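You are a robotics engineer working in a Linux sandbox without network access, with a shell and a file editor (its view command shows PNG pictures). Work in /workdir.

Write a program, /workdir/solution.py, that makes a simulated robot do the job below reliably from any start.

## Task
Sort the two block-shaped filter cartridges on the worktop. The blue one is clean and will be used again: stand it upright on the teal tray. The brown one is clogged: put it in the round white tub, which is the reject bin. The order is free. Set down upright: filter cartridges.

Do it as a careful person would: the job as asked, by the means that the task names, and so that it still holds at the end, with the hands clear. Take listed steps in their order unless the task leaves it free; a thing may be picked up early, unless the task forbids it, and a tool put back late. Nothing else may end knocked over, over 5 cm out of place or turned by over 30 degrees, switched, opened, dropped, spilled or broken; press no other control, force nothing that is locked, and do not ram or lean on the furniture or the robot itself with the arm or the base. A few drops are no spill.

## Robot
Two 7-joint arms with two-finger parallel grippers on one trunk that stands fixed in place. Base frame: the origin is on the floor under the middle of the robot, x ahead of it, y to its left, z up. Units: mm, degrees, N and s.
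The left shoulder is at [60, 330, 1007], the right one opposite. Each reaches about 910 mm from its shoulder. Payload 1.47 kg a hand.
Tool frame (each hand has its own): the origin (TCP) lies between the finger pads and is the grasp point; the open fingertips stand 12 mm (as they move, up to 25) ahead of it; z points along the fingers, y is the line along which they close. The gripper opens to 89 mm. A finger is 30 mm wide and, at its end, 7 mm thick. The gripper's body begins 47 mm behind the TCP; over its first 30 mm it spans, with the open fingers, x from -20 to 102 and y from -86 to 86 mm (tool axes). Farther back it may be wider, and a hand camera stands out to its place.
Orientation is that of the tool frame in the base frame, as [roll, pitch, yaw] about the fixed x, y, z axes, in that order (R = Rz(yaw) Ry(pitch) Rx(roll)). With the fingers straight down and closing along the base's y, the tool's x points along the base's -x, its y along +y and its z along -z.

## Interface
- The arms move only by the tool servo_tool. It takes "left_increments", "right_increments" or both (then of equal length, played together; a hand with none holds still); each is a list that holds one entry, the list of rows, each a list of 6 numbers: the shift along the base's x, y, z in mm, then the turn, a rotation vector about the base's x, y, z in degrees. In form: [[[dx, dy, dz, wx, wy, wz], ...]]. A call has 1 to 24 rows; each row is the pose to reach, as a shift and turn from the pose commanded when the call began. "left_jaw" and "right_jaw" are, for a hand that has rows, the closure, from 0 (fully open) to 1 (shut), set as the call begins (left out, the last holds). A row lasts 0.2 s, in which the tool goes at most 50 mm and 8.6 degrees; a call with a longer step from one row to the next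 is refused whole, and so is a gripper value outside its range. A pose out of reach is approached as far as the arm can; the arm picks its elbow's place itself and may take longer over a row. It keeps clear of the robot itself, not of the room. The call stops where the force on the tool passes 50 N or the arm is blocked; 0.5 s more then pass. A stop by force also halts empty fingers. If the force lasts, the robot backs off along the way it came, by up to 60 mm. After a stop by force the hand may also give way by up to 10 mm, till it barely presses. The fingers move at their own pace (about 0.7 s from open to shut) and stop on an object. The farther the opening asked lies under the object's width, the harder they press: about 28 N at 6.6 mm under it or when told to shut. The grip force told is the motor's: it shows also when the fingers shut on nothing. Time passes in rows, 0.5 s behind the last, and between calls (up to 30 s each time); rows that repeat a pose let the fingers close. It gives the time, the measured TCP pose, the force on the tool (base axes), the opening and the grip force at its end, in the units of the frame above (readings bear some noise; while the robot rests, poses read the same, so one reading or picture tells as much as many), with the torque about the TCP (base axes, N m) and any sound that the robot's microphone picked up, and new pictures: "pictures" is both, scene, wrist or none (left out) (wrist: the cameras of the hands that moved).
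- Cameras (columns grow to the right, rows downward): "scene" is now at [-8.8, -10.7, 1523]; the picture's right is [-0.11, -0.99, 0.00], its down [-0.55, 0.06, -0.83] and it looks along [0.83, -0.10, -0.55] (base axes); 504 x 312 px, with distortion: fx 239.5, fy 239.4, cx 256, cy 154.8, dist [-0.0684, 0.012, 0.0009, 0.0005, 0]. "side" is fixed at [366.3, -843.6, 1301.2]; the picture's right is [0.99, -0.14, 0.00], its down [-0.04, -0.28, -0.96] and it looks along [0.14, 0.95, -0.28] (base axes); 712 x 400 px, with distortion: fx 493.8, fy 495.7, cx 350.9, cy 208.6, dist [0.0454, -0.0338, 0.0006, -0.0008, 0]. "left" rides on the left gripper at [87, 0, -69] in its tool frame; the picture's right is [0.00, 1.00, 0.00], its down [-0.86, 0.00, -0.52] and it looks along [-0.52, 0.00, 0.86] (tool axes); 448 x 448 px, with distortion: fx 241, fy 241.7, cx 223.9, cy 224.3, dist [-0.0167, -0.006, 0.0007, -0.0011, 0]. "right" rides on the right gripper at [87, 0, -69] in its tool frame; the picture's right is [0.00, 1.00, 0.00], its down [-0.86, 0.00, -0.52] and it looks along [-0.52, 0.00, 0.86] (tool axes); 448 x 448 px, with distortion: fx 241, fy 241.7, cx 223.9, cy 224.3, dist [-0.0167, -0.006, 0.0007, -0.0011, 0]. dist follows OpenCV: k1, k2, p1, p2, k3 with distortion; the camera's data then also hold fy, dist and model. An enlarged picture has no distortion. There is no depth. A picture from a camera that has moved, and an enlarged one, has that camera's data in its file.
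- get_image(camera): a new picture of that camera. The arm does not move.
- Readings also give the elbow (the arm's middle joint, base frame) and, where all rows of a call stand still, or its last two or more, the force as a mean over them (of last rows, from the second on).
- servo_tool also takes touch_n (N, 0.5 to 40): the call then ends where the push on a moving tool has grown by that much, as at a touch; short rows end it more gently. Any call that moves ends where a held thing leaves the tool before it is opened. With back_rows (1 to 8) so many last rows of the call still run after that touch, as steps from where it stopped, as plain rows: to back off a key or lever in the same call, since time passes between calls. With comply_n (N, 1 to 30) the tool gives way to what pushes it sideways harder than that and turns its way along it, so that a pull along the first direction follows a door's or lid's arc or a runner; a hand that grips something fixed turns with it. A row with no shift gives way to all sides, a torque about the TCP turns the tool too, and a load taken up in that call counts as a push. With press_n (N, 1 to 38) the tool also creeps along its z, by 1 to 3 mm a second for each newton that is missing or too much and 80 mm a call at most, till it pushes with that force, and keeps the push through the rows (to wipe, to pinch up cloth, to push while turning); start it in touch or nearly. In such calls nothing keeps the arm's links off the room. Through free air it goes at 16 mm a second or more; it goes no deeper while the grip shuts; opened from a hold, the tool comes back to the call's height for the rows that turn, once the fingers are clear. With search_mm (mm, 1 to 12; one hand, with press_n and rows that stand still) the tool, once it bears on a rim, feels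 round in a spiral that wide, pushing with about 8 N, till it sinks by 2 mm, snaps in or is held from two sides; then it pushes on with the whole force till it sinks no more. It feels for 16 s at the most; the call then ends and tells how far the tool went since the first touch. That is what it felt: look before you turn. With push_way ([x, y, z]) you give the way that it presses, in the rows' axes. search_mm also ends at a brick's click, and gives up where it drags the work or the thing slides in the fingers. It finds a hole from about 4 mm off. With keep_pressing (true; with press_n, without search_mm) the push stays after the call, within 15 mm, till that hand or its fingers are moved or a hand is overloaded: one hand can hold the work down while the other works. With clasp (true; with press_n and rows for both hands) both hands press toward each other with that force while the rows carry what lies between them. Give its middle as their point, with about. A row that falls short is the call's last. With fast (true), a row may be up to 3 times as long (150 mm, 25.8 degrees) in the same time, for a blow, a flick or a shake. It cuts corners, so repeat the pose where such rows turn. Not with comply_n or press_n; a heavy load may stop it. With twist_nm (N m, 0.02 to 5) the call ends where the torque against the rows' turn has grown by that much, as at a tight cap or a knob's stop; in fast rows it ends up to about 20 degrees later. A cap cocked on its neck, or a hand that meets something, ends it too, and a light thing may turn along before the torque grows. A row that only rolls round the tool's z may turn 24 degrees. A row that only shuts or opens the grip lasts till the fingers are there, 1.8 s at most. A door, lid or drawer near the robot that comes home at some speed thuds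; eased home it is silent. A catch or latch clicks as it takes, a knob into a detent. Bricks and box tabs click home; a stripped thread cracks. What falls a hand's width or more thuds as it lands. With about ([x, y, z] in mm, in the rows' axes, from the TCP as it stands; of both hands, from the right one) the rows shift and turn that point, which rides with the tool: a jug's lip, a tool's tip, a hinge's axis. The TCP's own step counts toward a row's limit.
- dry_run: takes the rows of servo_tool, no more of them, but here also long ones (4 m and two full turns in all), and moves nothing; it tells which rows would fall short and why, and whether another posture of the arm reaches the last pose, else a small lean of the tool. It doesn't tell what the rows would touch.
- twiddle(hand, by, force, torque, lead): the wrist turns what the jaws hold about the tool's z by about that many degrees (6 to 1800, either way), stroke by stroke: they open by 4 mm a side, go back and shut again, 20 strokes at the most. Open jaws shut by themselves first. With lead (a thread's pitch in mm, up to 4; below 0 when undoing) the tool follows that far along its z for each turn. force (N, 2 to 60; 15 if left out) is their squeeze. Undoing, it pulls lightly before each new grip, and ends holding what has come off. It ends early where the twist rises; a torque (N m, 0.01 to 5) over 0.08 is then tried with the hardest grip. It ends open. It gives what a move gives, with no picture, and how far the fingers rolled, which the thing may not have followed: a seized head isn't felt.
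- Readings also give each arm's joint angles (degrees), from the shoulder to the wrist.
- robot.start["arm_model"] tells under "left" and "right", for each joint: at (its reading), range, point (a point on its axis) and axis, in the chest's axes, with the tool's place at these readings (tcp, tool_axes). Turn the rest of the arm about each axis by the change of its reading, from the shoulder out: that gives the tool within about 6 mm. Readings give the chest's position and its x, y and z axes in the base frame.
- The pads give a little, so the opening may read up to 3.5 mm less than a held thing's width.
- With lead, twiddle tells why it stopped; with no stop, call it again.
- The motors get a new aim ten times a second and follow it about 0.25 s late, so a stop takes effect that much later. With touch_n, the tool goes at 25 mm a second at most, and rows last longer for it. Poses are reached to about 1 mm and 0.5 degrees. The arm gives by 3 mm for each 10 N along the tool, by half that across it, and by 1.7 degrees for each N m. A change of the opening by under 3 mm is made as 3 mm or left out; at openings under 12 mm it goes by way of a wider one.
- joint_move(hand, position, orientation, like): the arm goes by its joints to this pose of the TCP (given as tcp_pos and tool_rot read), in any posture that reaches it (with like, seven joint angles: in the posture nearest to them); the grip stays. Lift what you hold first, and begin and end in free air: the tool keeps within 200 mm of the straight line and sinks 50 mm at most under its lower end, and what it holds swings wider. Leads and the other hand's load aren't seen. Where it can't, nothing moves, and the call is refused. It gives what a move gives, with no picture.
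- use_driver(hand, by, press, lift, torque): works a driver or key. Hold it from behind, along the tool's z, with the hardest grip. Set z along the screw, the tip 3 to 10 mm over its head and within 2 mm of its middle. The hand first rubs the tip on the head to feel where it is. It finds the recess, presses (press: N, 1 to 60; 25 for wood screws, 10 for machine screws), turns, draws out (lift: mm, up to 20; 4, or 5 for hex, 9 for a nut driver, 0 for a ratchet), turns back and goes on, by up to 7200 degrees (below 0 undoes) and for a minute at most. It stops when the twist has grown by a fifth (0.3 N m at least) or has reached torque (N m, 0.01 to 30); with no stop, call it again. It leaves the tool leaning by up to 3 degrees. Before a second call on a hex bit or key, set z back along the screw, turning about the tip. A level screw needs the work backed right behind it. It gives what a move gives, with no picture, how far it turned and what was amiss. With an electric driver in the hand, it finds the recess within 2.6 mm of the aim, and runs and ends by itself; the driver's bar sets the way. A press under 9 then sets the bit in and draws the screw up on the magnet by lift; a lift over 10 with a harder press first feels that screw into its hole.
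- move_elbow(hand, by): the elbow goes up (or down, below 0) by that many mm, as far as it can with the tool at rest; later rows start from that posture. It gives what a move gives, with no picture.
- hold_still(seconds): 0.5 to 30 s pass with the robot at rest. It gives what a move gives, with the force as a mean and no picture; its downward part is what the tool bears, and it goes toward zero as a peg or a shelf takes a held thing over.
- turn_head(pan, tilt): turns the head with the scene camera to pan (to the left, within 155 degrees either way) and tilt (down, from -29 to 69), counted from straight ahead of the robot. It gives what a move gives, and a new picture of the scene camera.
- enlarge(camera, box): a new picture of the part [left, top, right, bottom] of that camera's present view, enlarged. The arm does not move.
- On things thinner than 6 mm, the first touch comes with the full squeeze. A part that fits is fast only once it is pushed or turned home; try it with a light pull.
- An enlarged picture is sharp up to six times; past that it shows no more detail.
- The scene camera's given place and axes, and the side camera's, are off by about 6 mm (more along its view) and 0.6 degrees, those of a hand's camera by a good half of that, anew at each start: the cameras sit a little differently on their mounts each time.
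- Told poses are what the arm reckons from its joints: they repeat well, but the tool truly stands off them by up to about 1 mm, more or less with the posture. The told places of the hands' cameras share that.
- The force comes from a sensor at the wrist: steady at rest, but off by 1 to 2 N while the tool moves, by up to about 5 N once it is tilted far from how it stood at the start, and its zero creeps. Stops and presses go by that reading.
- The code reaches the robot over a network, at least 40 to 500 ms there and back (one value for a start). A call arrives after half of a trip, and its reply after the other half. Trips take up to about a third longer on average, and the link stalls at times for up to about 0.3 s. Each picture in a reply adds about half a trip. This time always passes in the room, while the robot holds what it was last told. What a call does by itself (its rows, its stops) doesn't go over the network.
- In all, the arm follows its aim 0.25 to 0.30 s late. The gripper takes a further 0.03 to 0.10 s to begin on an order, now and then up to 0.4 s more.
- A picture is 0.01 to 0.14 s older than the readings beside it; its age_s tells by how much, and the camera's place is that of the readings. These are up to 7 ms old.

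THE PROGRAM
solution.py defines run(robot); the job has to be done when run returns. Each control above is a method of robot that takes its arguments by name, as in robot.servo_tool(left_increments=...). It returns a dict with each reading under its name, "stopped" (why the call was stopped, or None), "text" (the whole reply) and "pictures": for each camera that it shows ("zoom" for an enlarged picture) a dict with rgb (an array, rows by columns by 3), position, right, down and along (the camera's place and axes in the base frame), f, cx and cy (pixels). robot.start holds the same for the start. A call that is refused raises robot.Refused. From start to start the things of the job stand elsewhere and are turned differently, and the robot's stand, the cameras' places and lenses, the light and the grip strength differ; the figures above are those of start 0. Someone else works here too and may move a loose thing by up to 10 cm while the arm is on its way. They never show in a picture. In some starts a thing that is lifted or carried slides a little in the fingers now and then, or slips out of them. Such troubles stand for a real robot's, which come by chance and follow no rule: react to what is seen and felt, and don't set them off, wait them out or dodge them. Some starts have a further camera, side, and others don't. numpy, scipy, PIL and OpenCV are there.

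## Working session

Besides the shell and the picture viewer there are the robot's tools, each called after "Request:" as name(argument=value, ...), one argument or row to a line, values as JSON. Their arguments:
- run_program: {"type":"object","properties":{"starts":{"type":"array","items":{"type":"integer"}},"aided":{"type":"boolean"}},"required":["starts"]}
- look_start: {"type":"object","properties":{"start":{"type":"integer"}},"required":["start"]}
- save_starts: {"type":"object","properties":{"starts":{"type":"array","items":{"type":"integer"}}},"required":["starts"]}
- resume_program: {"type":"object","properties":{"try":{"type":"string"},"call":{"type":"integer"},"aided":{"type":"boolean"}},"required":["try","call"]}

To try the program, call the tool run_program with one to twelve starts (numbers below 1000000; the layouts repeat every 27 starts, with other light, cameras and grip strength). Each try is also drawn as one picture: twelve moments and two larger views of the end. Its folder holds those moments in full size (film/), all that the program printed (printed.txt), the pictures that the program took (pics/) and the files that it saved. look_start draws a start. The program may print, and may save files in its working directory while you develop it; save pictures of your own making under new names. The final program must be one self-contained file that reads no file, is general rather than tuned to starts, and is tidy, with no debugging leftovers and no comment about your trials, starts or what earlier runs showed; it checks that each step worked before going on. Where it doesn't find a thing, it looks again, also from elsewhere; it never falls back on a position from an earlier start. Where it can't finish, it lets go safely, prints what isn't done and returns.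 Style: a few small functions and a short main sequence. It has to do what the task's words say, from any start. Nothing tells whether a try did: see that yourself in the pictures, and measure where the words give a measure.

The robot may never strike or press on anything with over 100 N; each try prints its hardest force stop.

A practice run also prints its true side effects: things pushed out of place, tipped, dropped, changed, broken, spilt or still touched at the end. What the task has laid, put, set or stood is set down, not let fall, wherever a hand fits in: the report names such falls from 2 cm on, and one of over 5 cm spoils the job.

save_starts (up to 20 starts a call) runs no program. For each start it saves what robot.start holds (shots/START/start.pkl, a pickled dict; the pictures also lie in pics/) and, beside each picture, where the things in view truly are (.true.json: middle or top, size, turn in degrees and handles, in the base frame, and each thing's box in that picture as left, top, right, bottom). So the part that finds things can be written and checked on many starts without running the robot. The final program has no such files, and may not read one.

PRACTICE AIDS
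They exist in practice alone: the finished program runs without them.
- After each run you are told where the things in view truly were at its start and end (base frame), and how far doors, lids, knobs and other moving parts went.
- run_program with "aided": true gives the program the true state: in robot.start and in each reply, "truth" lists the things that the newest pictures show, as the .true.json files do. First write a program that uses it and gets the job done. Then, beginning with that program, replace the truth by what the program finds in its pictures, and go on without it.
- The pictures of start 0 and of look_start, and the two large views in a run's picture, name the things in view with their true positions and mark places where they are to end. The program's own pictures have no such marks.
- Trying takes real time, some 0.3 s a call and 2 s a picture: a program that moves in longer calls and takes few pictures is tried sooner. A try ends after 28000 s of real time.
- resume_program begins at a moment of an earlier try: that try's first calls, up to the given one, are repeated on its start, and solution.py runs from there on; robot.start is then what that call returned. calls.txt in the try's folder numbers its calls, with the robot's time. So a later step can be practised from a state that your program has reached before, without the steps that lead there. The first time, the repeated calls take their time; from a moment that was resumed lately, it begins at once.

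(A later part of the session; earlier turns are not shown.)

Request:
run_program(
  starts=[112,113,114,115,116,117,118,119,120,121,122,123],
)

```text
start 112: the program ran to its end; ended at 164 s after 103 calls; force stops 0; side effects: none; picture: runs/023_start112/film.png
truly, at the start (base frame, mm): filter cartridge middle [553.0, 415.0, 960.0], turned 145.0 degrees; meal tray middle [734.0, 54.0, 920.0], turned 1.0 degrees; clogged filter cartridge middle [388.0, 199.0, 960.0], turned 140.0 degrees; plastic tub middle [720.0, 393.0, 980.0], turned 0.0 degrees
truly, at the end (base frame, mm): filter cartridge middle [735.0, 54.0, 965.0], turned 158.0 degrees; meal tray middle [734.0, 54.0, 920.0], turned 1.0 degrees; clogged filter cartridge middle [722.0, 393.0, 964.0], turned -175.0 degrees; plastic tub middle [720.0, 393.0, 980.0], turned 0.0 degrees; two-handled beaker middle [651.0, 616.0, 1416.0], turned -45.0 degrees
truly, parts that move: toaster browning dial turns from 0 (shut) to 250 (open) degrees: 100 at the start, 100 to 100 on the way, 100 at the end; toaster cancel button slides from 0 (shut) to 2 (open) mm: -0 at the start, -0 to -0 on the way, -0 at the end; toaster lever slides from 0 (shut) to 76 (open) mm: -0 at the start, -0 to -0 on the way, -0 at the end; coffee maker power switch turns from 0 (shut) to 50 (open) degrees: -0 at the start, -0 to -0 on the way, -0 at the end; crockery cupboard cutlery drawer slides from 0 (shut) to 440 (open) mm: 0 at the start, 0 to 0 on the way, 0 at the end

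start 113: the program ran to its end; ended at 207 s after 149 calls; force stops 0; side effects: none; picture: runs/023_start113/film.png
truly, at the start (base frame, mm): filter cartridge middle [393.0, 361.0, 960.0], turned -56.0 degrees; meal tray middle [622.0, -134.0, 920.0], turned 19.0 degrees; clogged filter cartridge middle [521.0, 380.0, 960.0], turned 73.0 degrees; plastic tub middle [721.0, 298.0, 980.0], turned 58.0 degrees
truly, at the end (base frame, mm): filter cartridge middle [625.0, -135.0, 965.0], turned 141.0 degrees; meal tray middle [622.0, -134.0, 920.0], turned 19.0 degrees; clogged filter cartridge middle [740.0, 297.0, 964.0], turned -3.0 degrees; plastic tub middle [721.0, 298.0, 980.0], turned 58.0 degrees
truly, parts that move: toaster browning dial turns from 0 (shut) to 250 (open) degrees: 100 at the start, 100 to 100 on the way, 100 at the end; crockery cupboard cutlery drawer slides from 0 (shut) to 440 (open) mm: 0 at the start, 0 to 0 on the way, 0 at the end; toaster cancel button slides from 0 (shut) to 2 (open) mm: -0 at the start, -0 to -0 on the way, -0 at the end
Starting over: the brown cartridge slid in the fingers and was set down for a new grip.

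start 114: the program ran to its end; ended at 257 s after 172 calls; force stops 0; side effects: none; picture: runs/023_start114/film.png
truly, at the start (base frame, mm): filter cartridge middle [537.0, 326.0, 960.0], turned 129.0 degrees; meal tray middle [650.0, -226.0, 922.0], turned 90.0 degrees; clogged filter cartridge middle [517.0, 208.0, 960.0], turned -83.0 degrees; plastic tub middle [774.0, 199.0, 980.0], turned -18.0 degrees
truly, at the end (base frame, mm): filter cartridge middle [624.0, -231.0, 967.0], turned 135.0 degrees; meal tray middle [650.0, -226.0, 922.0], turned 90.0 degrees; clogged filter cartridge middle [795.0, 193.0, 964.0], turned -11.0 degrees; plastic tub middle [774.0, 199.0, 980.0], turned -18.0 degrees; coffee maker power switch middle [127.0, 554.0, 926.0], turned to -0.0 degrees (shut 0.0, open 50.0); toaster browning dial middle [666.0, 628.0, 948.0], turned to 100.0 degrees (shut 0.0, open 250.0)
truly, parts that move: coffee maker power switch turns from 0 (shut) to 50 (open) degrees: -0 at the start, -0 to -0 on the way, -0 at the end; toaster browning dial turns from 0 (shut) to 250 (open) degrees: 100 at the start, 100 to 100 on the way, 100 at the end; crockery cupboard cutlery drawer slides from 0 (shut) to 440 (open) mm: 0 at the start, 0 to 0 on the way, 0 at the end; toaster cancel button slides from 0 (shut) to 2 (open) mm: -0 at the start, -0 to -0 on the way, -0 at the end; toaster lever slides from 0 (shut) to 76 (open) mm: -0 at the start, -0 to -0 on the way, -0 at the end
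Starting over: the brown cartridge slid in the fingers and was set down for a new grip.
Starting over: the brown cartridge slid in the fingers and was set down for a new grip.

start 115: the program ran to its end; ended at 158 s after 109 calls; force stops 0; side effects: none; picture: runs/023_start115/film.png
truly, at the start (base frame, mm): filter cartridge middle [429.0, 420.0, 960.0], turned -88.0 degrees; meal tray middle [627.0, -203.0, 920.0], turned 178.0 degrees; clogged filter cartridge middle [413.0, 251.0, 960.0], turned 3.0 degrees; plastic tub middle [709.0, 187.0, 980.0], turned 141.0 degrees
truly, at the end (base frame, mm): filter cartridge middle [626.0, -202.0, 965.0], turned -43.0 degrees; meal tray middle [627.0, -203.0, 920.0], turned 178.0 degrees; clogged filter cartridge middle [714.0, 185.0, 964.0], turned -13.0 degrees; plastic tub middle [709.0, 187.0, 980.0], turned 141.0 degrees; two-handled beaker middle [651.0, 566.0, 1416.0], turned -45.0 degrees; two-handled beaker middle [705.0, 621.0, 1416.0], turned -45.0 degrees; coffee maker lid middle [92.0, 668.0, 1152.0], turned to -0.0 degrees (shut 0.0, open 88.0); mug middle [290.0, 808.0, 1399.0], turned 68.0 degrees; coffee maker power switch middle [127.0, 554.0, 926.0], turned to -0.0 degrees (shut 0.0, open 50.0)
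truly, parts that move: coffee maker lid turns from 0 (shut) to 88 (open) degrees: -0 at the start, -0 to -0 on the way, -0 at the end; coffee maker power switch turns from 0 (shut) to 50 (open) degrees: -0 at the start, -0 to -0 on the way, -0 at the end; toaster browning dial turns from 0 (shut) to 250 (open) degrees: 100 at the start, 100 to 100 on the way, 100 at the end; toaster cancel button slides from 0 (shut) to 2 (open) mm: -0 at the start, -0 to -0 on the way, -0 at the end; toaster lever slides from 0 (shut) to 76 (open) mm: -0 at the start, -0 to -0 on the way, -0 at the end; crockery cupboard cutlery drawer slides from 0 (shut) to 440 (open) mm: 0 at the start, 0 to 0 on the way, 0 at the end

start 116: the program ran to its end; ended at 157 s after 113 calls; force stops 0; side effects: none; picture: runs/023_start116/film.png
truly, at the start (base frame, mm): filter cartridge middle [343.0, 483.0, 960.0], turned -143.0 degrees; meal tray middle [677.0, -171.0, 922.0], turned -92.0 degrees; clogged filter cartridge middle [511.0, 308.0, 960.0], turned -109.0 degrees; plastic tub middle [715.0, 449.0, 980.0], turned 87.0 degrees
truly, at the end (base frame, mm): filter cartridge middle [646.0, -78.0, 966.0], turned 145.0 degrees; meal tray middle [677.0, -171.0, 922.0], turned -92.0 degrees; clogged filter cartridge middle [737.0, 455.0, 964.0], turned -170.0 degrees; plastic tub middle [715.0, 449.0, 980.0], turned 87.0 degrees
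truly, parts that move: toaster browning dial turns from 0 (shut) to 250 (open) degrees: 100 at the start, 100 to 100 on the way, 100 at the end; crockery cupboard cutlery drawer slides from 0 (shut) to 440 (open) mm: 0 at the start, 0 to 0 on the way, 0 at the end; toaster lever slides from 0 (shut) to 76 (open) mm: -0 at the start, -0 to -0 on the way, -0 at the end; toaster cancel button slides from 0 (shut) to 2 (open) mm: -0 at the start, -0 to -0 on the way, -0 at the end; coffee maker power switch turns from 0 (shut) to 50 (open) degrees: -0 at the start, -0 to -0 on the way, -0 at the end; coffee maker lid turns from 0 (shut) to 88 (open) degrees: -0 at the start, -0 to -0 on the way, -0 at the end

start 117: the program ran to its end; ended at 156 s after 111 calls; force stops 0; side effects: none; picture: runs/023_start117/film.png
truly, at the start (base frame, mm): filter cartridge middle [398.0, 291.0, 960.0], turned -3.0 degrees; meal tray middle [642.0, -243.0, 922.0], turned -78.0 degrees; clogged filter cartridge middle [412.0, 114.0, 960.0], turned -92.0 degrees; plastic tub middle [726.0, 361.0, 980.0], turned 118.0 degrees
truly, at the end (base frame, mm): filter cartridge middle [583.0, -142.0, 966.0], turned -42.0 degrees; meal tray middle [642.0, -243.0, 922.0], turned -78.0 degrees; clogged filter cartridge middle [736.0, 359.0, 964.0], turned 2.0 degrees; plastic tub middle [726.0, 361.0, 980.0], turned 118.0 degrees; coffee maker lid middle [92.0, 668.0, 1152.0], turned to -0.0 degrees (shut 0.0, open 88.0); mug middle [290.0, 808.0, 1399.0], turned 68.0 degrees; coffee maker power switch middle [127.0, 554.0, 926.0], turned to -0.0 degrees (shut 0.0, open 50.0); toaster browning dial middle [666.0, 628.0, 948.0], turned to 100.0 degrees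 (shut 0.0, open 250.0)
truly, parts that move: coffee maker lid turns from 0 (shut) to 88 (open) degrees: -0 at the start, -0 to -0 on the way, -0 at the end; coffee maker power switch turns from 0 (shut) to 50 (open) degrees: -0 at the start, -0 to -0 on the way, -0 at the end; toaster browning dial turns from 0 (shut) to 250 (open) degrees: 100 at the start, 100 to 100 on the way, 100 at the end; crockery cupboard cutlery drawer slides from 0 (shut) to 440 (open) mm: 0 at the start, 0 to 0 on the way, 0 at the end; toaster lever slides from 0 (shut) to 76 (open) mm: -0 at the start, -0 to -0 on the way, -0 at the end

start 118: the program ran to its end; ended at 306 s after 217 calls; force stops 0; side effects: none; picture: runs/023_start118/film.png
truly, at the start (base frame, mm): filter cartridge middle [474.0, 365.0, 960.0], turned 89.0 degrees; meal tray middle [580.0, -107.0, 920.0], turned 56.0 degrees; clogged filter cartridge middle [346.0, 450.0, 960.0], turned 137.0 degrees; plastic tub middle [635.0, 361.0, 980.0], turned 91.0 degrees
truly, at the end (base frame, mm): filter cartridge middle [583.0, -108.0, 965.0], turned -39.0 degrees; meal tray middle [580.0, -107.0, 920.0], turned 56.0 degrees; clogged filter cartridge middle [649.0, 360.0, 964.0], turned 3.0 degrees; plastic tub middle [635.0, 361.0, 980.0], turned 91.0 degrees
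truly, parts that move: toaster browning dial turns from 0 (shut) to 250 (open) degrees: 100 at the start, 100 to 100 on the way, 100 at the end; toaster cancel button slides from 0 (shut) to 2 (open) mm: -0 at the start, -0 to -0 on the way, -0 at the end; toaster lever slides from 0 (shut) to 76 (open) mm: -0 at the start, -0 to -0 on the way, -0 at the end; crockery cupboard cutlery drawer slides from 0 (shut) to 440 (open) mm: 0 at the start, 0 to 0 on the way, 0 at the end
Starting over: the blue cartridge slid in the fingers and was set down for a new grip.
Starting over: the blue cartridge slid in the fingers and was set down for a new grip.
Starting over: the blue cartridge slid in the fingers and was set down for a new grip.

start 119: the program ran to its end; ended at 188 s after 104 calls; force stops 0; side effects: none; picture: runs/023_start119/film.png
truly, at the start (base frame, mm): filter cartridge middle [471.0, 302.0, 960.0], turned -57.0 degrees; meal tray middle [614.0, -219.0, 920.0], turned 8.0 degrees; clogged filter cartridge middle [407.0, 106.0, 960.0], turned -62.0 degrees; plastic tub middle [696.0, 365.0, 980.0], turned 98.0 degrees
truly, at the end (base frame, mm): filter cartridge middle [579.0, -212.0, 965.0], turned -47.0 degrees; meal tray middle [614.0, -219.0, 920.0], turned 8.0 degrees; clogged filter cartridge middle [711.0, 364.0, 964.0], turned 3.0 degrees; plastic tub middle [696.0, 365.0, 980.0], turned 98.0 degrees; coffee maker power switch middle [127.0, 554.0, 926.0], turned to -0.0 degrees (shut 0.0, open 50.0); toaster browning dial middle [666.0, 628.0, 948.0], turned to 100.0 degrees (shut 0.0, open 250.0)
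truly, parts that move: coffee maker power switch turns from 0 (shut) to 50 (open) degrees: -0 at the start, -0 to -0 on the way, -0 at the end; toaster browning dial turns from 0 (shut) to 250 (open) degrees: 100 at the start, 100 to 100 on the way, 100 at the end; toaster cancel button slides from 0 (shut) to 2 (open) mm: -0 at the start, -0 to -0 on the way, -0 at the end; crockery cupboard cutlery drawer slides from 0 (shut) to 440 (open) mm: 0 at the start, 0 to 0 on the way, 0 at the end; toaster lever slides from 0 (shut) to 76 (open) mm: -0 at the start, -0 to -0 on the way, -0 at the end

start 120: the program ran to its end; ended at 159 s after 106 calls; force stops 0; side effects: none; picture: runs/023_start120/film.png
truly, at the start (base frame, mm): filter cartridge middle [462.0, 348.0, 960.0], turned -18.0 degrees; meal tray middle [524.0, -259.0, 920.0], turned -174.0 degrees; clogged filter cartridge middle [400.0, 90.0, 960.0], turned -24.0 degrees; plastic tub middle [659.0, 215.0, 980.0], turned 20.0 degrees
truly, at the end (base frame, mm): filter cartridge middle [462.0, -231.0, 965.0], turned -55.0 degrees; meal tray middle [524.0, -259.0, 920.0], turned -174.0 degrees; clogged filter cartridge middle [674.0, 213.0, 964.0], turned -11.0 degrees; plastic tub middle [659.0, 215.0, 980.0], turned 21.0 degrees; coffee maker lid middle [92.0, 668.0, 1152.0], turned to -0.0 degrees (shut 0.0, open 88.0); mug middle [290.0, 808.0, 1399.0], turned 68.0 degrees; coffee maker power switch middle [127.0, 554.0, 926.0], turned to -0.0 degrees (shut 0.0, open 50.0)
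truly, parts that move: coffee maker lid turns from 0 (shut) to 88 (open) degrees: -0 at the start, -0 to -0 on the way, -0 at the end; coffee maker power switch turns from 0 (shut) to 50 (open) degrees: -0 at the start, -0 to -0 on the way, -0 at the end; toaster browning dial turns from 0 (shut) to 250 (open) degrees: 100 at the start, 100 to 100 on the way, 100 at the end; crockery cupboard cutlery drawer slides from 0 (shut) to 440 (open) mm: 0 at the start, 0 to 0 on the way, 0 at the end; toaster cancel button slides from 0 (shut) to 2 (open) mm: -0 at the start, -0 to -0 on the way, -0 at the end

start 121: the program ran to its end; ended at 146 s after 107 calls; force stops 0; side effects: none; picture: runs/023_start121/film.png
truly, at the start (base frame, mm): filter cartridge middle [499.0, 482.0, 960.0], turned -128.0 degrees; meal tray middle [602.0, -187.0, 920.0], turned -6.0 degrees; clogged filter cartridge middle [512.0, 231.0, 960.0], turned 157.0 degrees; plastic tub middle [780.0, 279.0, 980.0], turned -90.0 degrees
truly, at the end (base frame, mm): filter cartridge middle [600.0, -186.0, 965.0], turned 136.0 degrees; meal tray middle [602.0, -187.0, 920.0], turned -6.0 degrees; clogged filter cartridge middle [799.0, 277.0, 964.0], turned 176.0 degrees; plastic tub middle [780.0, 279.0, 980.0], turned -90.0 degrees; coffee maker lid middle [142.0, 718.0, 1152.0], turned to -0.0 degrees (shut 0.0, open 88.0); coffee maker power switch middle [177.0, 604.0, 926.0], turned to -0.0 degrees (shut 0.0, open 50.0)
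truly, parts that move: coffee maker lid turns from 0 (shut) to 88 (open) degrees: -0 at the start, -0 to -0 on the way, -0 at the end; coffee maker power switch turns from 0 (shut) to 50 (open) degrees: -0 at the start, -0 to -0 on the way, -0 at the end; crockery cupboard cutlery drawer slides from 0 (shut) to 440 (open) mm: 0 at the start, 0 to 0 on the way, 0 at the end; toaster browning dial turns from 0 (shut) to 250 (open) degrees: 100 at the start, 100 to 100 on the way, 100 at the end; toaster cancel button slides from 0 (shut) to 2 (open) mm: -0 at the start, -0 to -0 on the way, -0 at the end; toaster lever slides from 0 (shut) to 76 (open) mm: -0 at the start, -0 to -0 on the way, -0 at the end

start 122: the program ran to its end; ended at 179 s after 129 calls; force stops 0; side effects: none; picture: runs/023_start122/film.png
truly, at the start (base frame, mm): filter cartridge middle [443.0, 487.0, 960.0], turned -74.0 degrees; meal tray middle [620.0, -137.0, 920.0], turned -11.0 degrees; clogged filter cartridge middle [406.0, 257.0, 960.0], turned -151.0 degrees; plastic tub middle [652.0, 388.0, 980.0], turned 1.0 degrees
truly, at the end (base frame, mm): filter cartridge middle [621.0, -135.0, 965.0], turned 140.0 degrees; meal tray middle [620.0, -137.0, 920.0], turned -11.0 degrees; clogged filter cartridge middle [663.0, 388.0, 964.0], turned 6.0 degrees; plastic tub middle [652.0, 388.0, 980.0], turned 1.0 degrees
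truly, parts that move: toaster browning dial turns from 0 (shut) to 250 (open) degrees: 100 at the start, 100 to 100 on the way, 100 at the end; coffee maker power switch turns from 0 (shut) to 50 (open) degrees: -0 at the start, -0 to -0 on the way, -0 at the end; toaster cancel button slides from 0 (shut) to 2 (open) mm: -0 at the start, -0 to -0 on the way, -0 at the end; toaster lever slides from 0 (shut) to 76 (open) mm: -0 at the start, -0 to -0 on the way, -0 at the end; crockery cupboard cutlery drawer slides from 0 (shut) to 440 (open) mm: 0 at the start, 0 to 0 on the way, 0 at the end

start 123: the program ran to its end; ended at 179 s after 126 calls; force stops 0; side effects: none; picture: runs/023_start123/film.png
truly, at the start (base frame, mm): filter cartridge middle [474.0, 399.0, 960.0], turned -52.0 degrees; meal tray middle [651.0, -165.0, 920.0], turned 58.0 degrees; clogged filter cartridge middle [467.0, 135.0, 960.0], turned 20.0 degrees; plastic tub middle [713.0, 327.0, 980.0], turned 10.0 degrees
truly, at the end (base frame, mm): filter cartridge middle [653.0, -165.0, 965.0], turned 140.0 degrees; meal tray middle [651.0, -165.0, 920.0], turned 58.0 degrees; clogged filter cartridge middle [735.0, 328.0, 964.0], turned 0.0 degrees; plastic tub middle [713.0, 327.0, 980.0], turned 10.0 degrees; two-handled beaker middle [651.0, 566.0, 1416.0], turned -45.0 degrees; coffee maker lid middle [92.0, 668.0, 1152.0], turned to -0.0 degrees (shut 0.0, open 88.0); mug middle [290.0, 808.0, 1399.0], turned 68.0 degrees; coffee maker power switch middle [127.0, 554.0, 926.0], turned to -0.0 degrees (shut 0.0, open 50.0)
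truly, parts that move: coffee maker lid turns from 0 (shut) to 88 (open) degrees: -0 at the start, -0 to -0 on the way, -0 at the end; coffee maker power switch turns from 0 (shut) to 50 (open) degrees: -0 at the start, -0 to -0 on the way, -0 at the end; toaster browning dial turns from 0 (shut) to 250 (open) degrees: 100 at the start, 100 to 100 on the way, 100 at the end; toaster cancel button slides from 0 (shut) to 2 (open) mm: -0 at the start, -0 to -0 on the way, -0 at the end; toaster lever slides from 0 (shut) to 76 (open) mm: -0 at the start, -0 to -0 on the way, -0 at the end; crockery cupboard cutlery drawer slides from 0 (shut) to 440 (open) mm: 0 at the start, 0 to 0 on the way, 0 at the end
```

View /workdir/runs/023_start117/film.png

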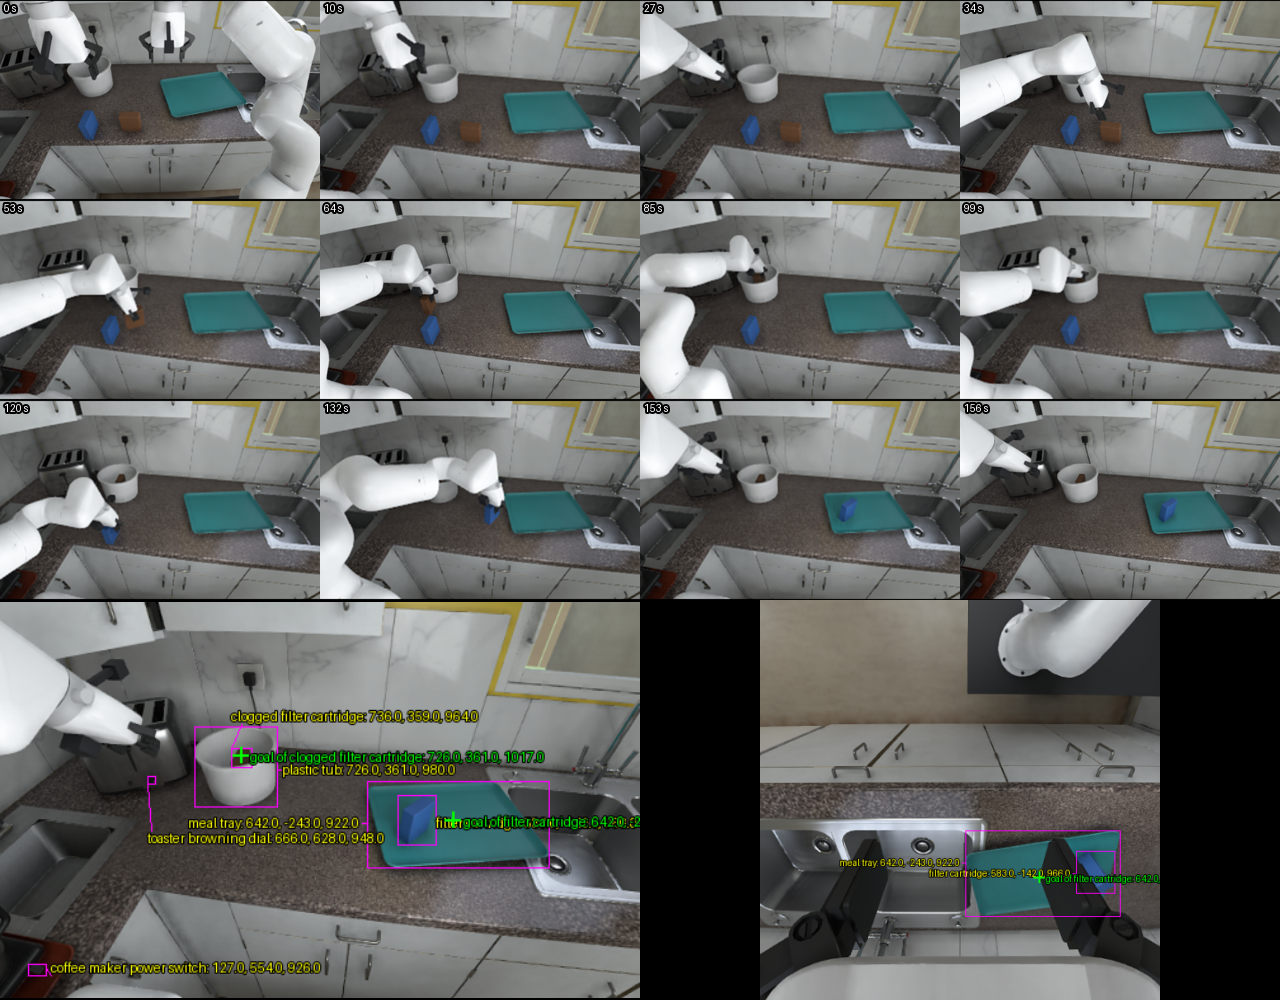

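Request:
run_program(
  starts=[124,125,126,127,128,129,130,131,132,133,134,135],
)

```text
start 124: the program ran to its end; ended at 171 s after 125 calls; force stops 0; side effects: none; picture: runs/024_start124/film.png
truly, at the start (base frame, mm): filter cartridge middle [459.0, 183.0, 960.0], turned 112.0 degrees; meal tray middle [672.0, -151.0, 920.0], turned 171.0 degrees; clogged filter cartridge middle [648.0, 209.0, 960.0], turned -119.0 degrees; plastic tub middle [828.0, 217.0, 980.0], turned 100.0 degrees
truly, at the end (base frame, mm): filter cartridge middle [674.0, -153.0, 965.0], turned -38.0 degrees; meal tray middle [672.0, -151.0, 920.0], turned 171.0 degrees; clogged filter cartridge middle [854.0, 213.0, 964.0], turned 172.0 degrees; plastic tub middle [828.0, 217.0, 980.0], turned 100.0 degrees; two-handled beaker middle [651.0, 566.0, 1416.0], turned -45.0 degrees; two-handled beaker middle [705.0, 621.0, 1416.0], turned -45.0 degrees; coffee maker lid middle [92.0, 668.0, 1152.0], turned to -0.0 degrees (shut 0.0, open 88.0); mug middle [290.0, 808.0, 1399.0], turned 68.0 degrees; coffee maker power switch middle [127.0, 554.0, 926.0], turned to -0.0 degrees (shut 0.0, open 50.0); toaster browning dial middle [666.0, 628.0, 948.0], turned to 100.0 degrees (shut 0.0, open 250.0)
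truly, parts that move: coffee maker lid turns from 0 (shut) to 88 (open) degrees: -0 at the start, -0 to -0 on the way, -0 at the end; toaster browning dial turns from 0 (shut) to 250 (open) degrees: 100 at the start, 100 to 100 on the way, 100 at the end; coffee maker power switch turns from 0 (shut) to 50 (open) degrees: -0 at the start, -0 to -0 on the way, -0 at the end; toaster cancel button slides from 0 (shut) to 2 (open) mm: -0 at the start, -0 to -0 on the way, -0 at the end; crockery cupboard cutlery drawer slides from 0 (shut) to 440 (open) mm: 0 at the start, 0 to 0 on the way, 0 at the end

start 125: the program ran to its end; ended at 183 s after 118 calls; force stops 0; side effects: none; picture: runs/024_start125/film.png
truly, at the start (base frame, mm): filter cartridge middle [467.0, 321.0, 960.0], turned 119.0 degrees; meal tray middle [726.0, -66.0, 920.0], turned 19.0 degrees; clogged filter cartridge middle [547.0, 258.0, 960.0], turned -76.0 degrees; plastic tub middle [707.0, 397.0, 980.0], turned -88.0 degrees
truly, at the end (base frame, mm): filter cartridge middle [729.0, -62.0, 965.0], turned 149.0 degrees; meal tray middle [726.0, -66.0, 920.0], turned 19.0 degrees; clogged filter cartridge middle [734.0, 399.0, 964.0], turned -174.0 degrees; plastic tub middle [707.0, 397.0, 980.0], turned -88.0 degrees; two-handled beaker middle [701.0, 616.0, 1416.0], turned -45.0 degrees; coffee maker lid middle [142.0, 718.0, 1152.0], turned to -0.0 degrees (shut 0.0, open 88.0); coffee maker power switch middle [177.0, 604.0, 926.0], turned to -0.0 degrees (shut 0.0, open 50.0)
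truly, parts that move: coffee maker lid turns from 0 (shut) to 88 (open) degrees: -0 at the start, -0 to -0 on the way, -0 at the end; coffee maker power switch turns from 0 (shut) to 50 (open) degrees: -0 at the start, -0 to -0 on the way, -0 at the end; toaster browning dial turns from 0 (shut) to 250 (open) degrees: 100 at the start, 100 to 100 on the way, 100 at the end; crockery cupboard cutlery drawer slides from 0 (shut) to 440 (open) mm: 0 at the start, 0 to 0 on the way, 0 at the end; toaster cancel button slides from 0 (shut) to 2 (open) mm: -0 at the start, -0 to -0 on the way, -0 at the end; toaster lever slides from 0 (shut) to 76 (open) mm: -0 at the start, -0 to -0 on the way, -0 at the end

start 126: the program ran to its end; ended at 184 s after 135 calls; force stops 0; side effects: none; picture: runs/024_start126/film.png
truly, at the start (base frame, mm): filter cartridge middle [405.0, 450.0, 960.0], turned 42.0 degrees; meal tray middle [522.0, -224.0, 922.0], turned 83.0 degrees; clogged filter cartridge middle [443.0, 87.0, 960.0], turned 141.0 degrees; plastic tub middle [699.0, 187.0, 980.0], turned -164.0 degrees
truly, at the end (base frame, mm): filter cartridge middle [523.0, -210.0, 966.0], turned -50.0 degrees; meal tray middle [522.0, -224.0, 922.0], turned 83.0 degrees; clogged filter cartridge middle [709.0, 185.0, 964.0], turned 168.0 degrees; plastic tub middle [699.0, 187.0, 980.0], turned -164.0 degrees; two-handled beaker middle [651.0, 566.0, 1416.0], turned -45.0 degrees; coffee maker lid middle [92.0, 668.0, 1152.0], turned to -0.0 degrees (shut 0.0, open 88.0); mug middle [290.0, 808.0, 1399.0], turned 68.0 degrees
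truly, parts that move: coffee maker lid turns from 0 (shut) to 88 (open) degrees: -0 at the start, -0 to -0 on the way, -0 at the end; coffee maker power switch turns from 0 (shut) to 50 (open) degrees: -0 at the start, -0 to -0 on the way, -0 at the end; toaster browning dial turns from 0 (shut) to 250 (open) degrees: 100 at the start, 100 to 100 on the way, 100 at the end; crockery cupboard cutlery drawer slides from 0 (shut) to 440 (open) mm: 0 at the start, 0 to 0 on the way, 0 at the end; toaster cancel button slides from 0 (shut) to 2 (open) mm: -0 at the start, -0 to -0 on the way, -0 at the end; toaster lever slides from 0 (shut) to 76 (open) mm: -0 at the start, -0 to -0 on the way, -0 at the end
Starting over: the blue cartridge slid in the fingers and was set down for a new grip.

start 127: the program ran to its end; ended at 190 s after 134 calls; force stops 0; side effects: none; picture: runs/024_start127/film.png
truly, at the start (base frame, mm): filter cartridge middle [473.0, 405.0, 960.0], turned -109.0 degrees; meal tray middle [691.0, -236.0, 920.0], turned 10.0 degrees; clogged filter cartridge middle [521.0, 83.0, 960.0], turned -161.0 degrees; plastic tub middle [766.0, 178.0, 980.0], turned -170.0 degrees
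truly, at the end (base frame, mm): filter cartridge middle [662.0, -208.0, 965.0], turned 138.0 degrees; meal tray middle [691.0, -236.0, 920.0], turned 10.0 degrees; clogged filter cartridge middle [792.0, 173.0, 964.0], turned 168.0 degrees; plastic tub middle [766.0, 178.0, 980.0], turned -170.0 degrees; two-handled beaker middle [701.0, 566.0, 1416.0], turned -45.0 degrees; coffee maker lid middle [142.0, 668.0, 1152.0], turned to -0.0 degrees (shut 0.0, open 88.0); coffee maker power switch middle [177.0, 554.0, 926.0], turned to -0.0 degrees (shut 0.0, open 50.0); coffee carafe middle [162.0, 634.0, 1003.0], turned 0.0 degrees; two-handled beaker middle [755.0, 621.0, 1416.0], turned -45.0 degrees
truly, parts that move: coffee maker lid turns from 0 (shut) to 88 (open) degrees: -0 at the start, -0 to -0 on the way, -0 at the end; coffee maker power switch turns from 0 (shut) to 50 (open) degrees: -0 at the start, -0 to -0 on the way, -0 at the end; crockery cupboard cutlery drawer slides from 0 (shut) to 440 (open) mm: 0 at the start, 0 to 0 on the way, 0 at the end; toaster browning dial turns from 0 (shut) to 250 (open) degrees: 100 at the start, 100 to 100 on the way, 100 at the end; toaster cancel button slides from 0 (shut) to 2 (open) mm: -0 at the start, -0 to -0 on the way, -0 at the end
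Starting over: the brown cartridge slid in the fingers and was set down for a new grip.

start 128: the program ran to its end; ended at 253 s after 159 calls; force stops 0; side effects: none; picture: runs/024_start128/film.png
truly, at the start (base frame, mm): filter cartridge middle [503.0, 302.0, 960.0], turned -84.0 degrees; meal tray middle [601.0, -150.0, 922.0], turned -143.0 degrees; clogged filter cartridge middle [482.0, 176.0, 960.0], turned -53.0 degrees; plastic tub middle [715.0, 277.0, 980.0], turned -5.0 degrees
truly, at the end (base frame, mm): filter cartridge middle [612.0, -164.0, 967.0], turned -42.0 degrees; meal tray middle [601.0, -150.0, 922.0], turned -143.0 degrees; clogged filter cartridge middle [738.0, 274.0, 964.0], turned -5.0 degrees; plastic tub middle [715.0, 277.0, 980.0], turned -4.0 degrees; two-handled beaker middle [701.0, 616.0, 1416.0], turned -45.0 degrees; coffee maker lid middle [142.0, 718.0, 1152.0], turned to -0.0 degrees (shut 0.0, open 88.0); coffee maker power switch middle [177.0, 604.0, 926.0], turned to -0.0 degrees (shut 0.0, open 50.0)
truly, parts that move: coffee maker lid turns from 0 (shut) to 88 (open) degrees: -0 at the start, -0 to -0 on the way, -0 at the end; coffee maker power switch turns from 0 (shut) to 50 (open) degrees: -0 at the start, -0 to -0 on the way, -0 at the end; crockery cupboard cutlery drawer slides from 0 (shut) to 440 (open) mm: 0 at the start, 0 to 0 on the way, 0 at the end; toaster browning dial turns from 0 (shut) to 250 (open) degrees: 100 at the start, 100 to 100 on the way, 100 at the end
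Starting over: the brown cartridge slid in the fingers and was set down for a new grip.
Starting over: the blue cartridge slid in the fingers and was set down for a new grip.

start 129: the program ran to its end; ended at 210 s after 123 calls; force stops 0; side effects: none; picture: runs/024_start129/film.png
truly, at the start (base frame, mm): filter cartridge middle [573.0, 448.0, 960.0], turned -63.0 degrees; meal tray middle [649.0, -247.0, 922.0], turned -96.0 degrees; clogged filter cartridge middle [460.0, 71.0, 960.0], turned 104.0 degrees; plastic tub middle [796.0, 166.0, 980.0], turned 9.0 degrees
truly, at the end (base frame, mm): filter cartridge middle [650.0, -252.0, 967.0], turned -44.0 degrees; meal tray middle [649.0, -247.0, 922.0], turned -96.0 degrees; clogged filter cartridge middle [816.0, 160.0, 964.0], turned 167.0 degrees; plastic tub middle [796.0, 166.0, 980.0], turned 9.0 degrees; coffee maker lid middle [92.0, 668.0, 1152.0], turned to -0.0 degrees (shut 0.0, open 88.0); mug middle [290.0, 808.0, 1399.0], turned 68.0 degrees; coffee maker power switch middle [127.0, 554.0, 926.0], turned to -0.0 degrees (shut 0.0, open 50.0); toaster browning dial middle [666.0, 628.0, 948.0], turned to 100.0 degrees (shut 0.0, open 250.0)
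truly, parts that move: coffee maker lid turns from 0 (shut) to 88 (open) degrees: -0 at the start, -0 to -0 on the way, -0 at the end; coffee maker power switch turns from 0 (shut) to 50 (open) degrees: -0 at the start, -0 to -0 on the way, -0 at the end; toaster browning dial turns from 0 (shut) to 250 (open) degrees: 100 at the start, 100 to 100 on the way, 100 at the end; toaster cancel button slides from 0 (shut) to 2 (open) mm: -0 at the start, -0 to -0 on the way, -0 at the end; toaster lever slides from 0 (shut) to 76 (open) mm: -0 at the start, -0 to -0 on the way, -0 at the end; crockery cupboard cutlery drawer slides from 0 (shut) to 440 (open) mm: 0 at the start, 0 to 0 on the way, 0 at the end

start 130: the program ran to its end; ended at 200 s after 133 calls; force stops 0; side effects: none; picture: runs/024_start130/film.png
truly, at the start (base frame, mm): filter cartridge middle [493.0, 3.0, 960.0], turned 160.0 degrees; meal tray middle [744.0, -185.0, 920.0], turned 89.0 degrees; clogged filter cartridge middle [569.0, 112.0, 960.0], turned 1.0 degrees; plastic tub middle [836.0, 184.0, 980.0], turned 82.0 degrees
truly, at the end (base frame, mm): filter cartridge middle [718.0, -158.0, 965.0], turned 143.0 degrees; meal tray middle [744.0, -185.0, 920.0], turned 89.0 degrees; clogged filter cartridge middle [852.0, 180.0, 964.0], turned -11.0 degrees; plastic tub middle [836.0, 184.0, 980.0], turned 82.0 degrees; coffee maker lid middle [92.0, 668.0, 1152.0], turned to -0.0 degrees (shut 0.0, open 88.0); mug middle [290.0, 808.0, 1399.0], turned 68.0 degrees; coffee maker power switch middle [127.0, 554.0, 926.0], turned to -0.0 degrees (shut 0.0, open 50.0); toaster browning dial middle [666.0, 628.0, 948.0], turned to 100.0 degrees (shut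 0.0, open 250.0)
truly, parts that move: coffee maker lid turns from 0 (shut) to 88 (open) degrees: -0 at the start, -0 to -0 on the way, -0 at the end; crockery cupboard cutlery drawer slides from 0 (shut) to 440 (open) mm: 0 at the start, 0 to 0 on the way, 0 at the end; coffee maker power switch turns from 0 (shut) to 50 (open) degrees: -0 at the start, -0 to -0 on the way, -0 at the end; toaster browning dial turns from 0 (shut) to 250 (open) degrees: 100 at the start, 100 to 100 on the way, 100 at the end
Starting over: stopped in row 6 (left hand): the held thing left the tool; the commanded pose is now the measured one.

start 131: the program ran to its end; ended at 147 s after 102 calls; force stops 0; side effects: none; picture: runs/024_start131/film.png
truly, at the start (base frame, mm): filter cartridge middle [464.0, 187.0, 960.0], turned 28.0 degrees; meal tray middle [672.0, -144.0, 920.0], turned -6.0 degrees; clogged filter cartridge middle [644.0, 103.0, 960.0], turned 150.0 degrees; plastic tub middle [679.0, 335.0, 980.0], turned -93.0 degrees
truly, at the end (base frame, mm): filter cartridge middle [643.0, -144.0, 965.0], turned -39.0 degrees; meal tray middle [672.0, -144.0, 920.0], turned -6.0 degrees; clogged filter cartridge middle [718.0, 361.0, 964.0], turned -178.0 degrees; plastic tub middle [679.0, 335.0, 980.0], turned -93.0 degrees; coffee maker lid middle [92.0, 668.0, 1152.0], turned to -0.0 degrees (shut 0.0, open 88.0); coffee maker power switch middle [127.0, 554.0, 926.0], turned to -0.0 degrees (shut 0.0, open 50.0); toaster browning dial middle [666.0, 628.0, 948.0], turned to 100.0 degrees (shut 0.0, open 250.0)
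truly, parts that move: coffee maker lid turns from 0 (shut) to 88 (open) degrees: -0 at the start, -0 to -0 on the way, -0 at the end; toaster browning dial turns from 0 (shut) to 250 (open) degrees: 100 at the start, 100 to 100 on the way, 100 at the end; crockery cupboard cutlery drawer slides from 0 (shut) to 440 (open) mm: 0 at the start, 0 to 0 on the way, 0 at the end; coffee maker power switch turns from 0 (shut) to 50 (open) degrees: -0 at the start, -0 to -0 on the way, -0 at the end; toaster cancel button slides from 0 (shut) to 2 (open) mm: -0 at the start, -0 to -0 on the way, -0 at the end; toaster lever slides from 0 (shut) to 76 (open) mm: -0 at the start, -0 to -0 on the way, -0 at the end

start 132: the program ran to its end; ended at 172 s after 119 calls; force stops 0; side effects: none; picture: runs/024_start132/film.png
truly, at the start (base frame, mm): filter cartridge middle [459.0, 353.0, 960.0], turned 96.0 degrees; meal tray middle [743.0, -183.0, 920.0], turned -4.0 degrees; clogged filter cartridge middle [496.0, 64.0, 960.0], turned -151.0 degrees; plastic tub middle [853.0, 159.0, 980.0], turned 91.0 degrees
truly, at the end (base frame, mm): filter cartridge middle [759.0, -184.0, 965.0], turned 144.0 degrees; meal tray middle [743.0, -183.0, 920.0], turned -3.0 degrees; clogged filter cartridge middle [884.0, 152.0, 964.0], turned 168.0 degrees; plastic tub middle [853.0, 159.0, 980.0], turned 91.0 degrees; coffee maker lid middle [142.0, 718.0, 1152.0], turned to -0.0 degrees (shut 0.0, open 88.0); coffee maker power switch middle [177.0, 604.0, 926.0], turned to -0.0 degrees (shut 0.0, open 50.0)
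truly, parts that move: coffee maker lid turns from 0 (shut) to 88 (open) degrees: -0 at the start, -0 to -0 on the way, -0 at the end; coffee maker power switch turns from 0 (shut) to 50 (open) degrees: -0 at the start, -0 to -0 on the way, -0 at the end; toaster browning dial turns from 0 (shut) to 250 (open) degrees: 100 at the start, 100 to 100 on the way, 100 at the end; toaster cancel button slides from 0 (shut) to 2 (open) mm: -0 at the start, -0 to -0 on the way, -0 at the end; crockery cupboard cutlery drawer slides from 0 (shut) to 440 (open) mm: 0 at the start, 0 to 0 on the way, 0 at the end

start 133: the program ran to its end; ended at 153 s after 113 calls; force stops 0; side effects: none; picture: runs/024_start133/film.png
truly, at the start (base frame, mm): filter cartridge middle [664.0, 313.0, 960.0], turned -19.0 degrees; meal tray middle [739.0, -147.0, 920.0], turned -2.0 degrees; clogged filter cartridge middle [449.0, -59.0, 960.0], turned -166.0 degrees; plastic tub middle [848.0, 190.0, 980.0], turned 0.0 degrees
truly, at the end (base frame, mm): filter cartridge middle [747.0, -149.0, 965.0], turned -35.0 degrees; meal tray middle [739.0, -147.0, 920.0], turned -2.0 degrees; clogged filter cartridge middle [876.0, 184.0, 964.0], turned 170.0 degrees; plastic tub middle [848.0, 190.0, 980.0], turned 0.0 degrees; coffee maker power switch middle [127.0, 554.0, 926.0], turned to -0.0 degrees (shut 0.0, open 50.0); toaster browning dial middle [666.0, 628.0, 948.0], turned to 100.0 degrees (shut 0.0, open 250.0)
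truly, parts that move: coffee maker power switch turns from 0 (shut) to 50 (open) degrees: -0 at the start, -0 to -0 on the way, -0 at the end; toaster browning dial turns from 0 (shut) to 250 (open) degrees: 100 at the start, 100 to 100 on the way, 100 at the end; toaster cancel button slides from 0 (shut) to 2 (open) mm: -0 at the start, -0 to -0 on the way, -0 at the end; toaster lever slides from 0 (shut) to 76 (open) mm: -0 at the start, -0 to -0 on the way, -0 at the end; crockery cupboard cutlery drawer slides from 0 (shut) to 440 (open) mm: 0 at the start, 0 to 0 on the way, 0 at the end

start 134: the program ran to its end; ended at 485 s after 374 calls; force stops 0; side effects: tray was pushed out of place; picture: runs/024_start134/film.png
truly, at the start (base frame, mm): filter cartridge middle [458.0, 423.0, 960.0], turned -1.0 degrees; meal tray middle [632.0, -231.0, 922.0], turned -18.0 degrees; clogged filter cartridge middle [496.0, 75.0, 960.0], turned -92.0 degrees; plastic tub middle [672.0, 203.0, 980.0], turned -65.0 degrees
truly, at the end (base frame, mm): filter cartridge middle [543.0, -275.0, 966.0], turned -51.0 degrees; meal tray middle [603.0, -301.0, 922.0], turned 0.0 degrees; clogged filter cartridge middle [683.0, 200.0, 964.0], turned 168.0 degrees; plastic tub middle [672.0, 203.0, 980.0], turned -65.0 degrees; two-handled beaker middle [701.0, 566.0, 1416.0], turned -45.0 degrees; coffee maker lid middle [142.0, 668.0, 1152.0], turned to -0.0 degrees (shut 0.0, open 88.0); coffee maker power switch middle [177.0, 554.0, 926.0], turned to -0.0 degrees (shut 0.0, open 50.0); coffee carafe middle [162.0, 634.0, 1003.0], turned 0.0 degrees
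truly, parts that move: coffee maker lid turns from 0 (shut) to 88 (open) degrees: -0 at the start, -0 to -0 on the way, -0 at the end; coffee maker power switch turns from 0 (shut) to 50 (open) degrees: -0 at the start, -0 to -0 on the way, -0 at the end; toaster browning dial turns from 0 (shut) to 250 (open) degrees: 100 at the start, 100 to 100 on the way, 100 at the end; toaster cancel button slides from 0 (shut) to 2 (open) mm: -0 at the start, -0 to -0 on the way, -0 at the end; crockery cupboard cutlery drawer slides from 0 (shut) to 440 (open) mm: 0 at the start, 0 to 0 on the way, 0 at the end; toaster lever slides from 0 (shut) to 76 (open) mm: -0 at the start, -0 to -0 on the way, -0 at the end
Starting over: there is no clear way to the tray.
Starting over: the brown cartridge isn't as it was seen.
Starting over: the brown cartridge isn't under the hand.

start 135: the program ran to its end; ended at 393 s after 222 calls; force stops 0; side effects: none; picture: runs/024_start135/film.png
truly, at the start (base frame, mm): filter cartridge middle [598.0, 275.0, 960.0], turned 25.0 degrees; meal tray middle [621.0, -93.0, 920.0], turned 95.0 degrees; clogged filter cartridge middle [497.0, 250.0, 960.0], turned 121.0 degrees; plastic tub middle [778.0, 335.0, 980.0], turned 88.0 degrees
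truly, at the end (base frame, mm): filter cartridge middle [623.0, -92.0, 965.0], turned -37.0 degrees; meal tray middle [621.0, -93.0, 920.0], turned 95.0 degrees; clogged filter cartridge middle [799.0, 337.0, 964.0], turned -179.0 degrees; plastic tub middle [778.0, 335.0, 980.0], turned 88.0 degrees; two-handled beaker middle [701.0, 566.0, 1416.0], turned -45.0 degrees; coffee maker lid middle [142.0, 668.0, 1152.0], turned to -0.0 degrees (shut 0.0, open 88.0); coffee maker power switch middle [177.0, 554.0, 926.0], turned to -0.0 degrees (shut 0.0, open 50.0); coffee carafe middle [162.0, 634.0, 1003.0], turned 0.0 degrees; two-handled beaker middle [755.0, 621.0, 1416.0], turned -45.0 degrees
truly, parts that move: coffee maker lid turns from 0 (shut) to 88 (open) degrees: -0 at the start, -0 to -0 on the way, -0 at the end; coffee maker power switch turns from 0 (shut) to 50 (open) degrees: -0 at the start, -0 to -0 on the way, -0 at the end; toaster browning dial turns from 0 (shut) to 250 (open) degrees: 100 at the start, 100 to 100 on the way, 100 at the end; crockery cupboard cutlery drawer slides from 0 (shut) to 440 (open) mm: 0 at the start, 0 to 0 on the way, 0 at the end; toaster lever slides from 0 (shut) to 76 (open) mm: -0 at the start, -0 to -0 on the way, -0 at the end; toaster cancel button slides from 0 (shut) to 2 (open) mm: -0 at the start, -0 to -0 on the way, -0 at the end
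Starting over: the blue cartridge slid in the fingers and was set down for a new grip.
Starting over: stopped in row 5 (left hand): the held thing left the tool; the commanded pose is now the measured one.
Starting over: the brown cartridge slipped out of the fingers.
```

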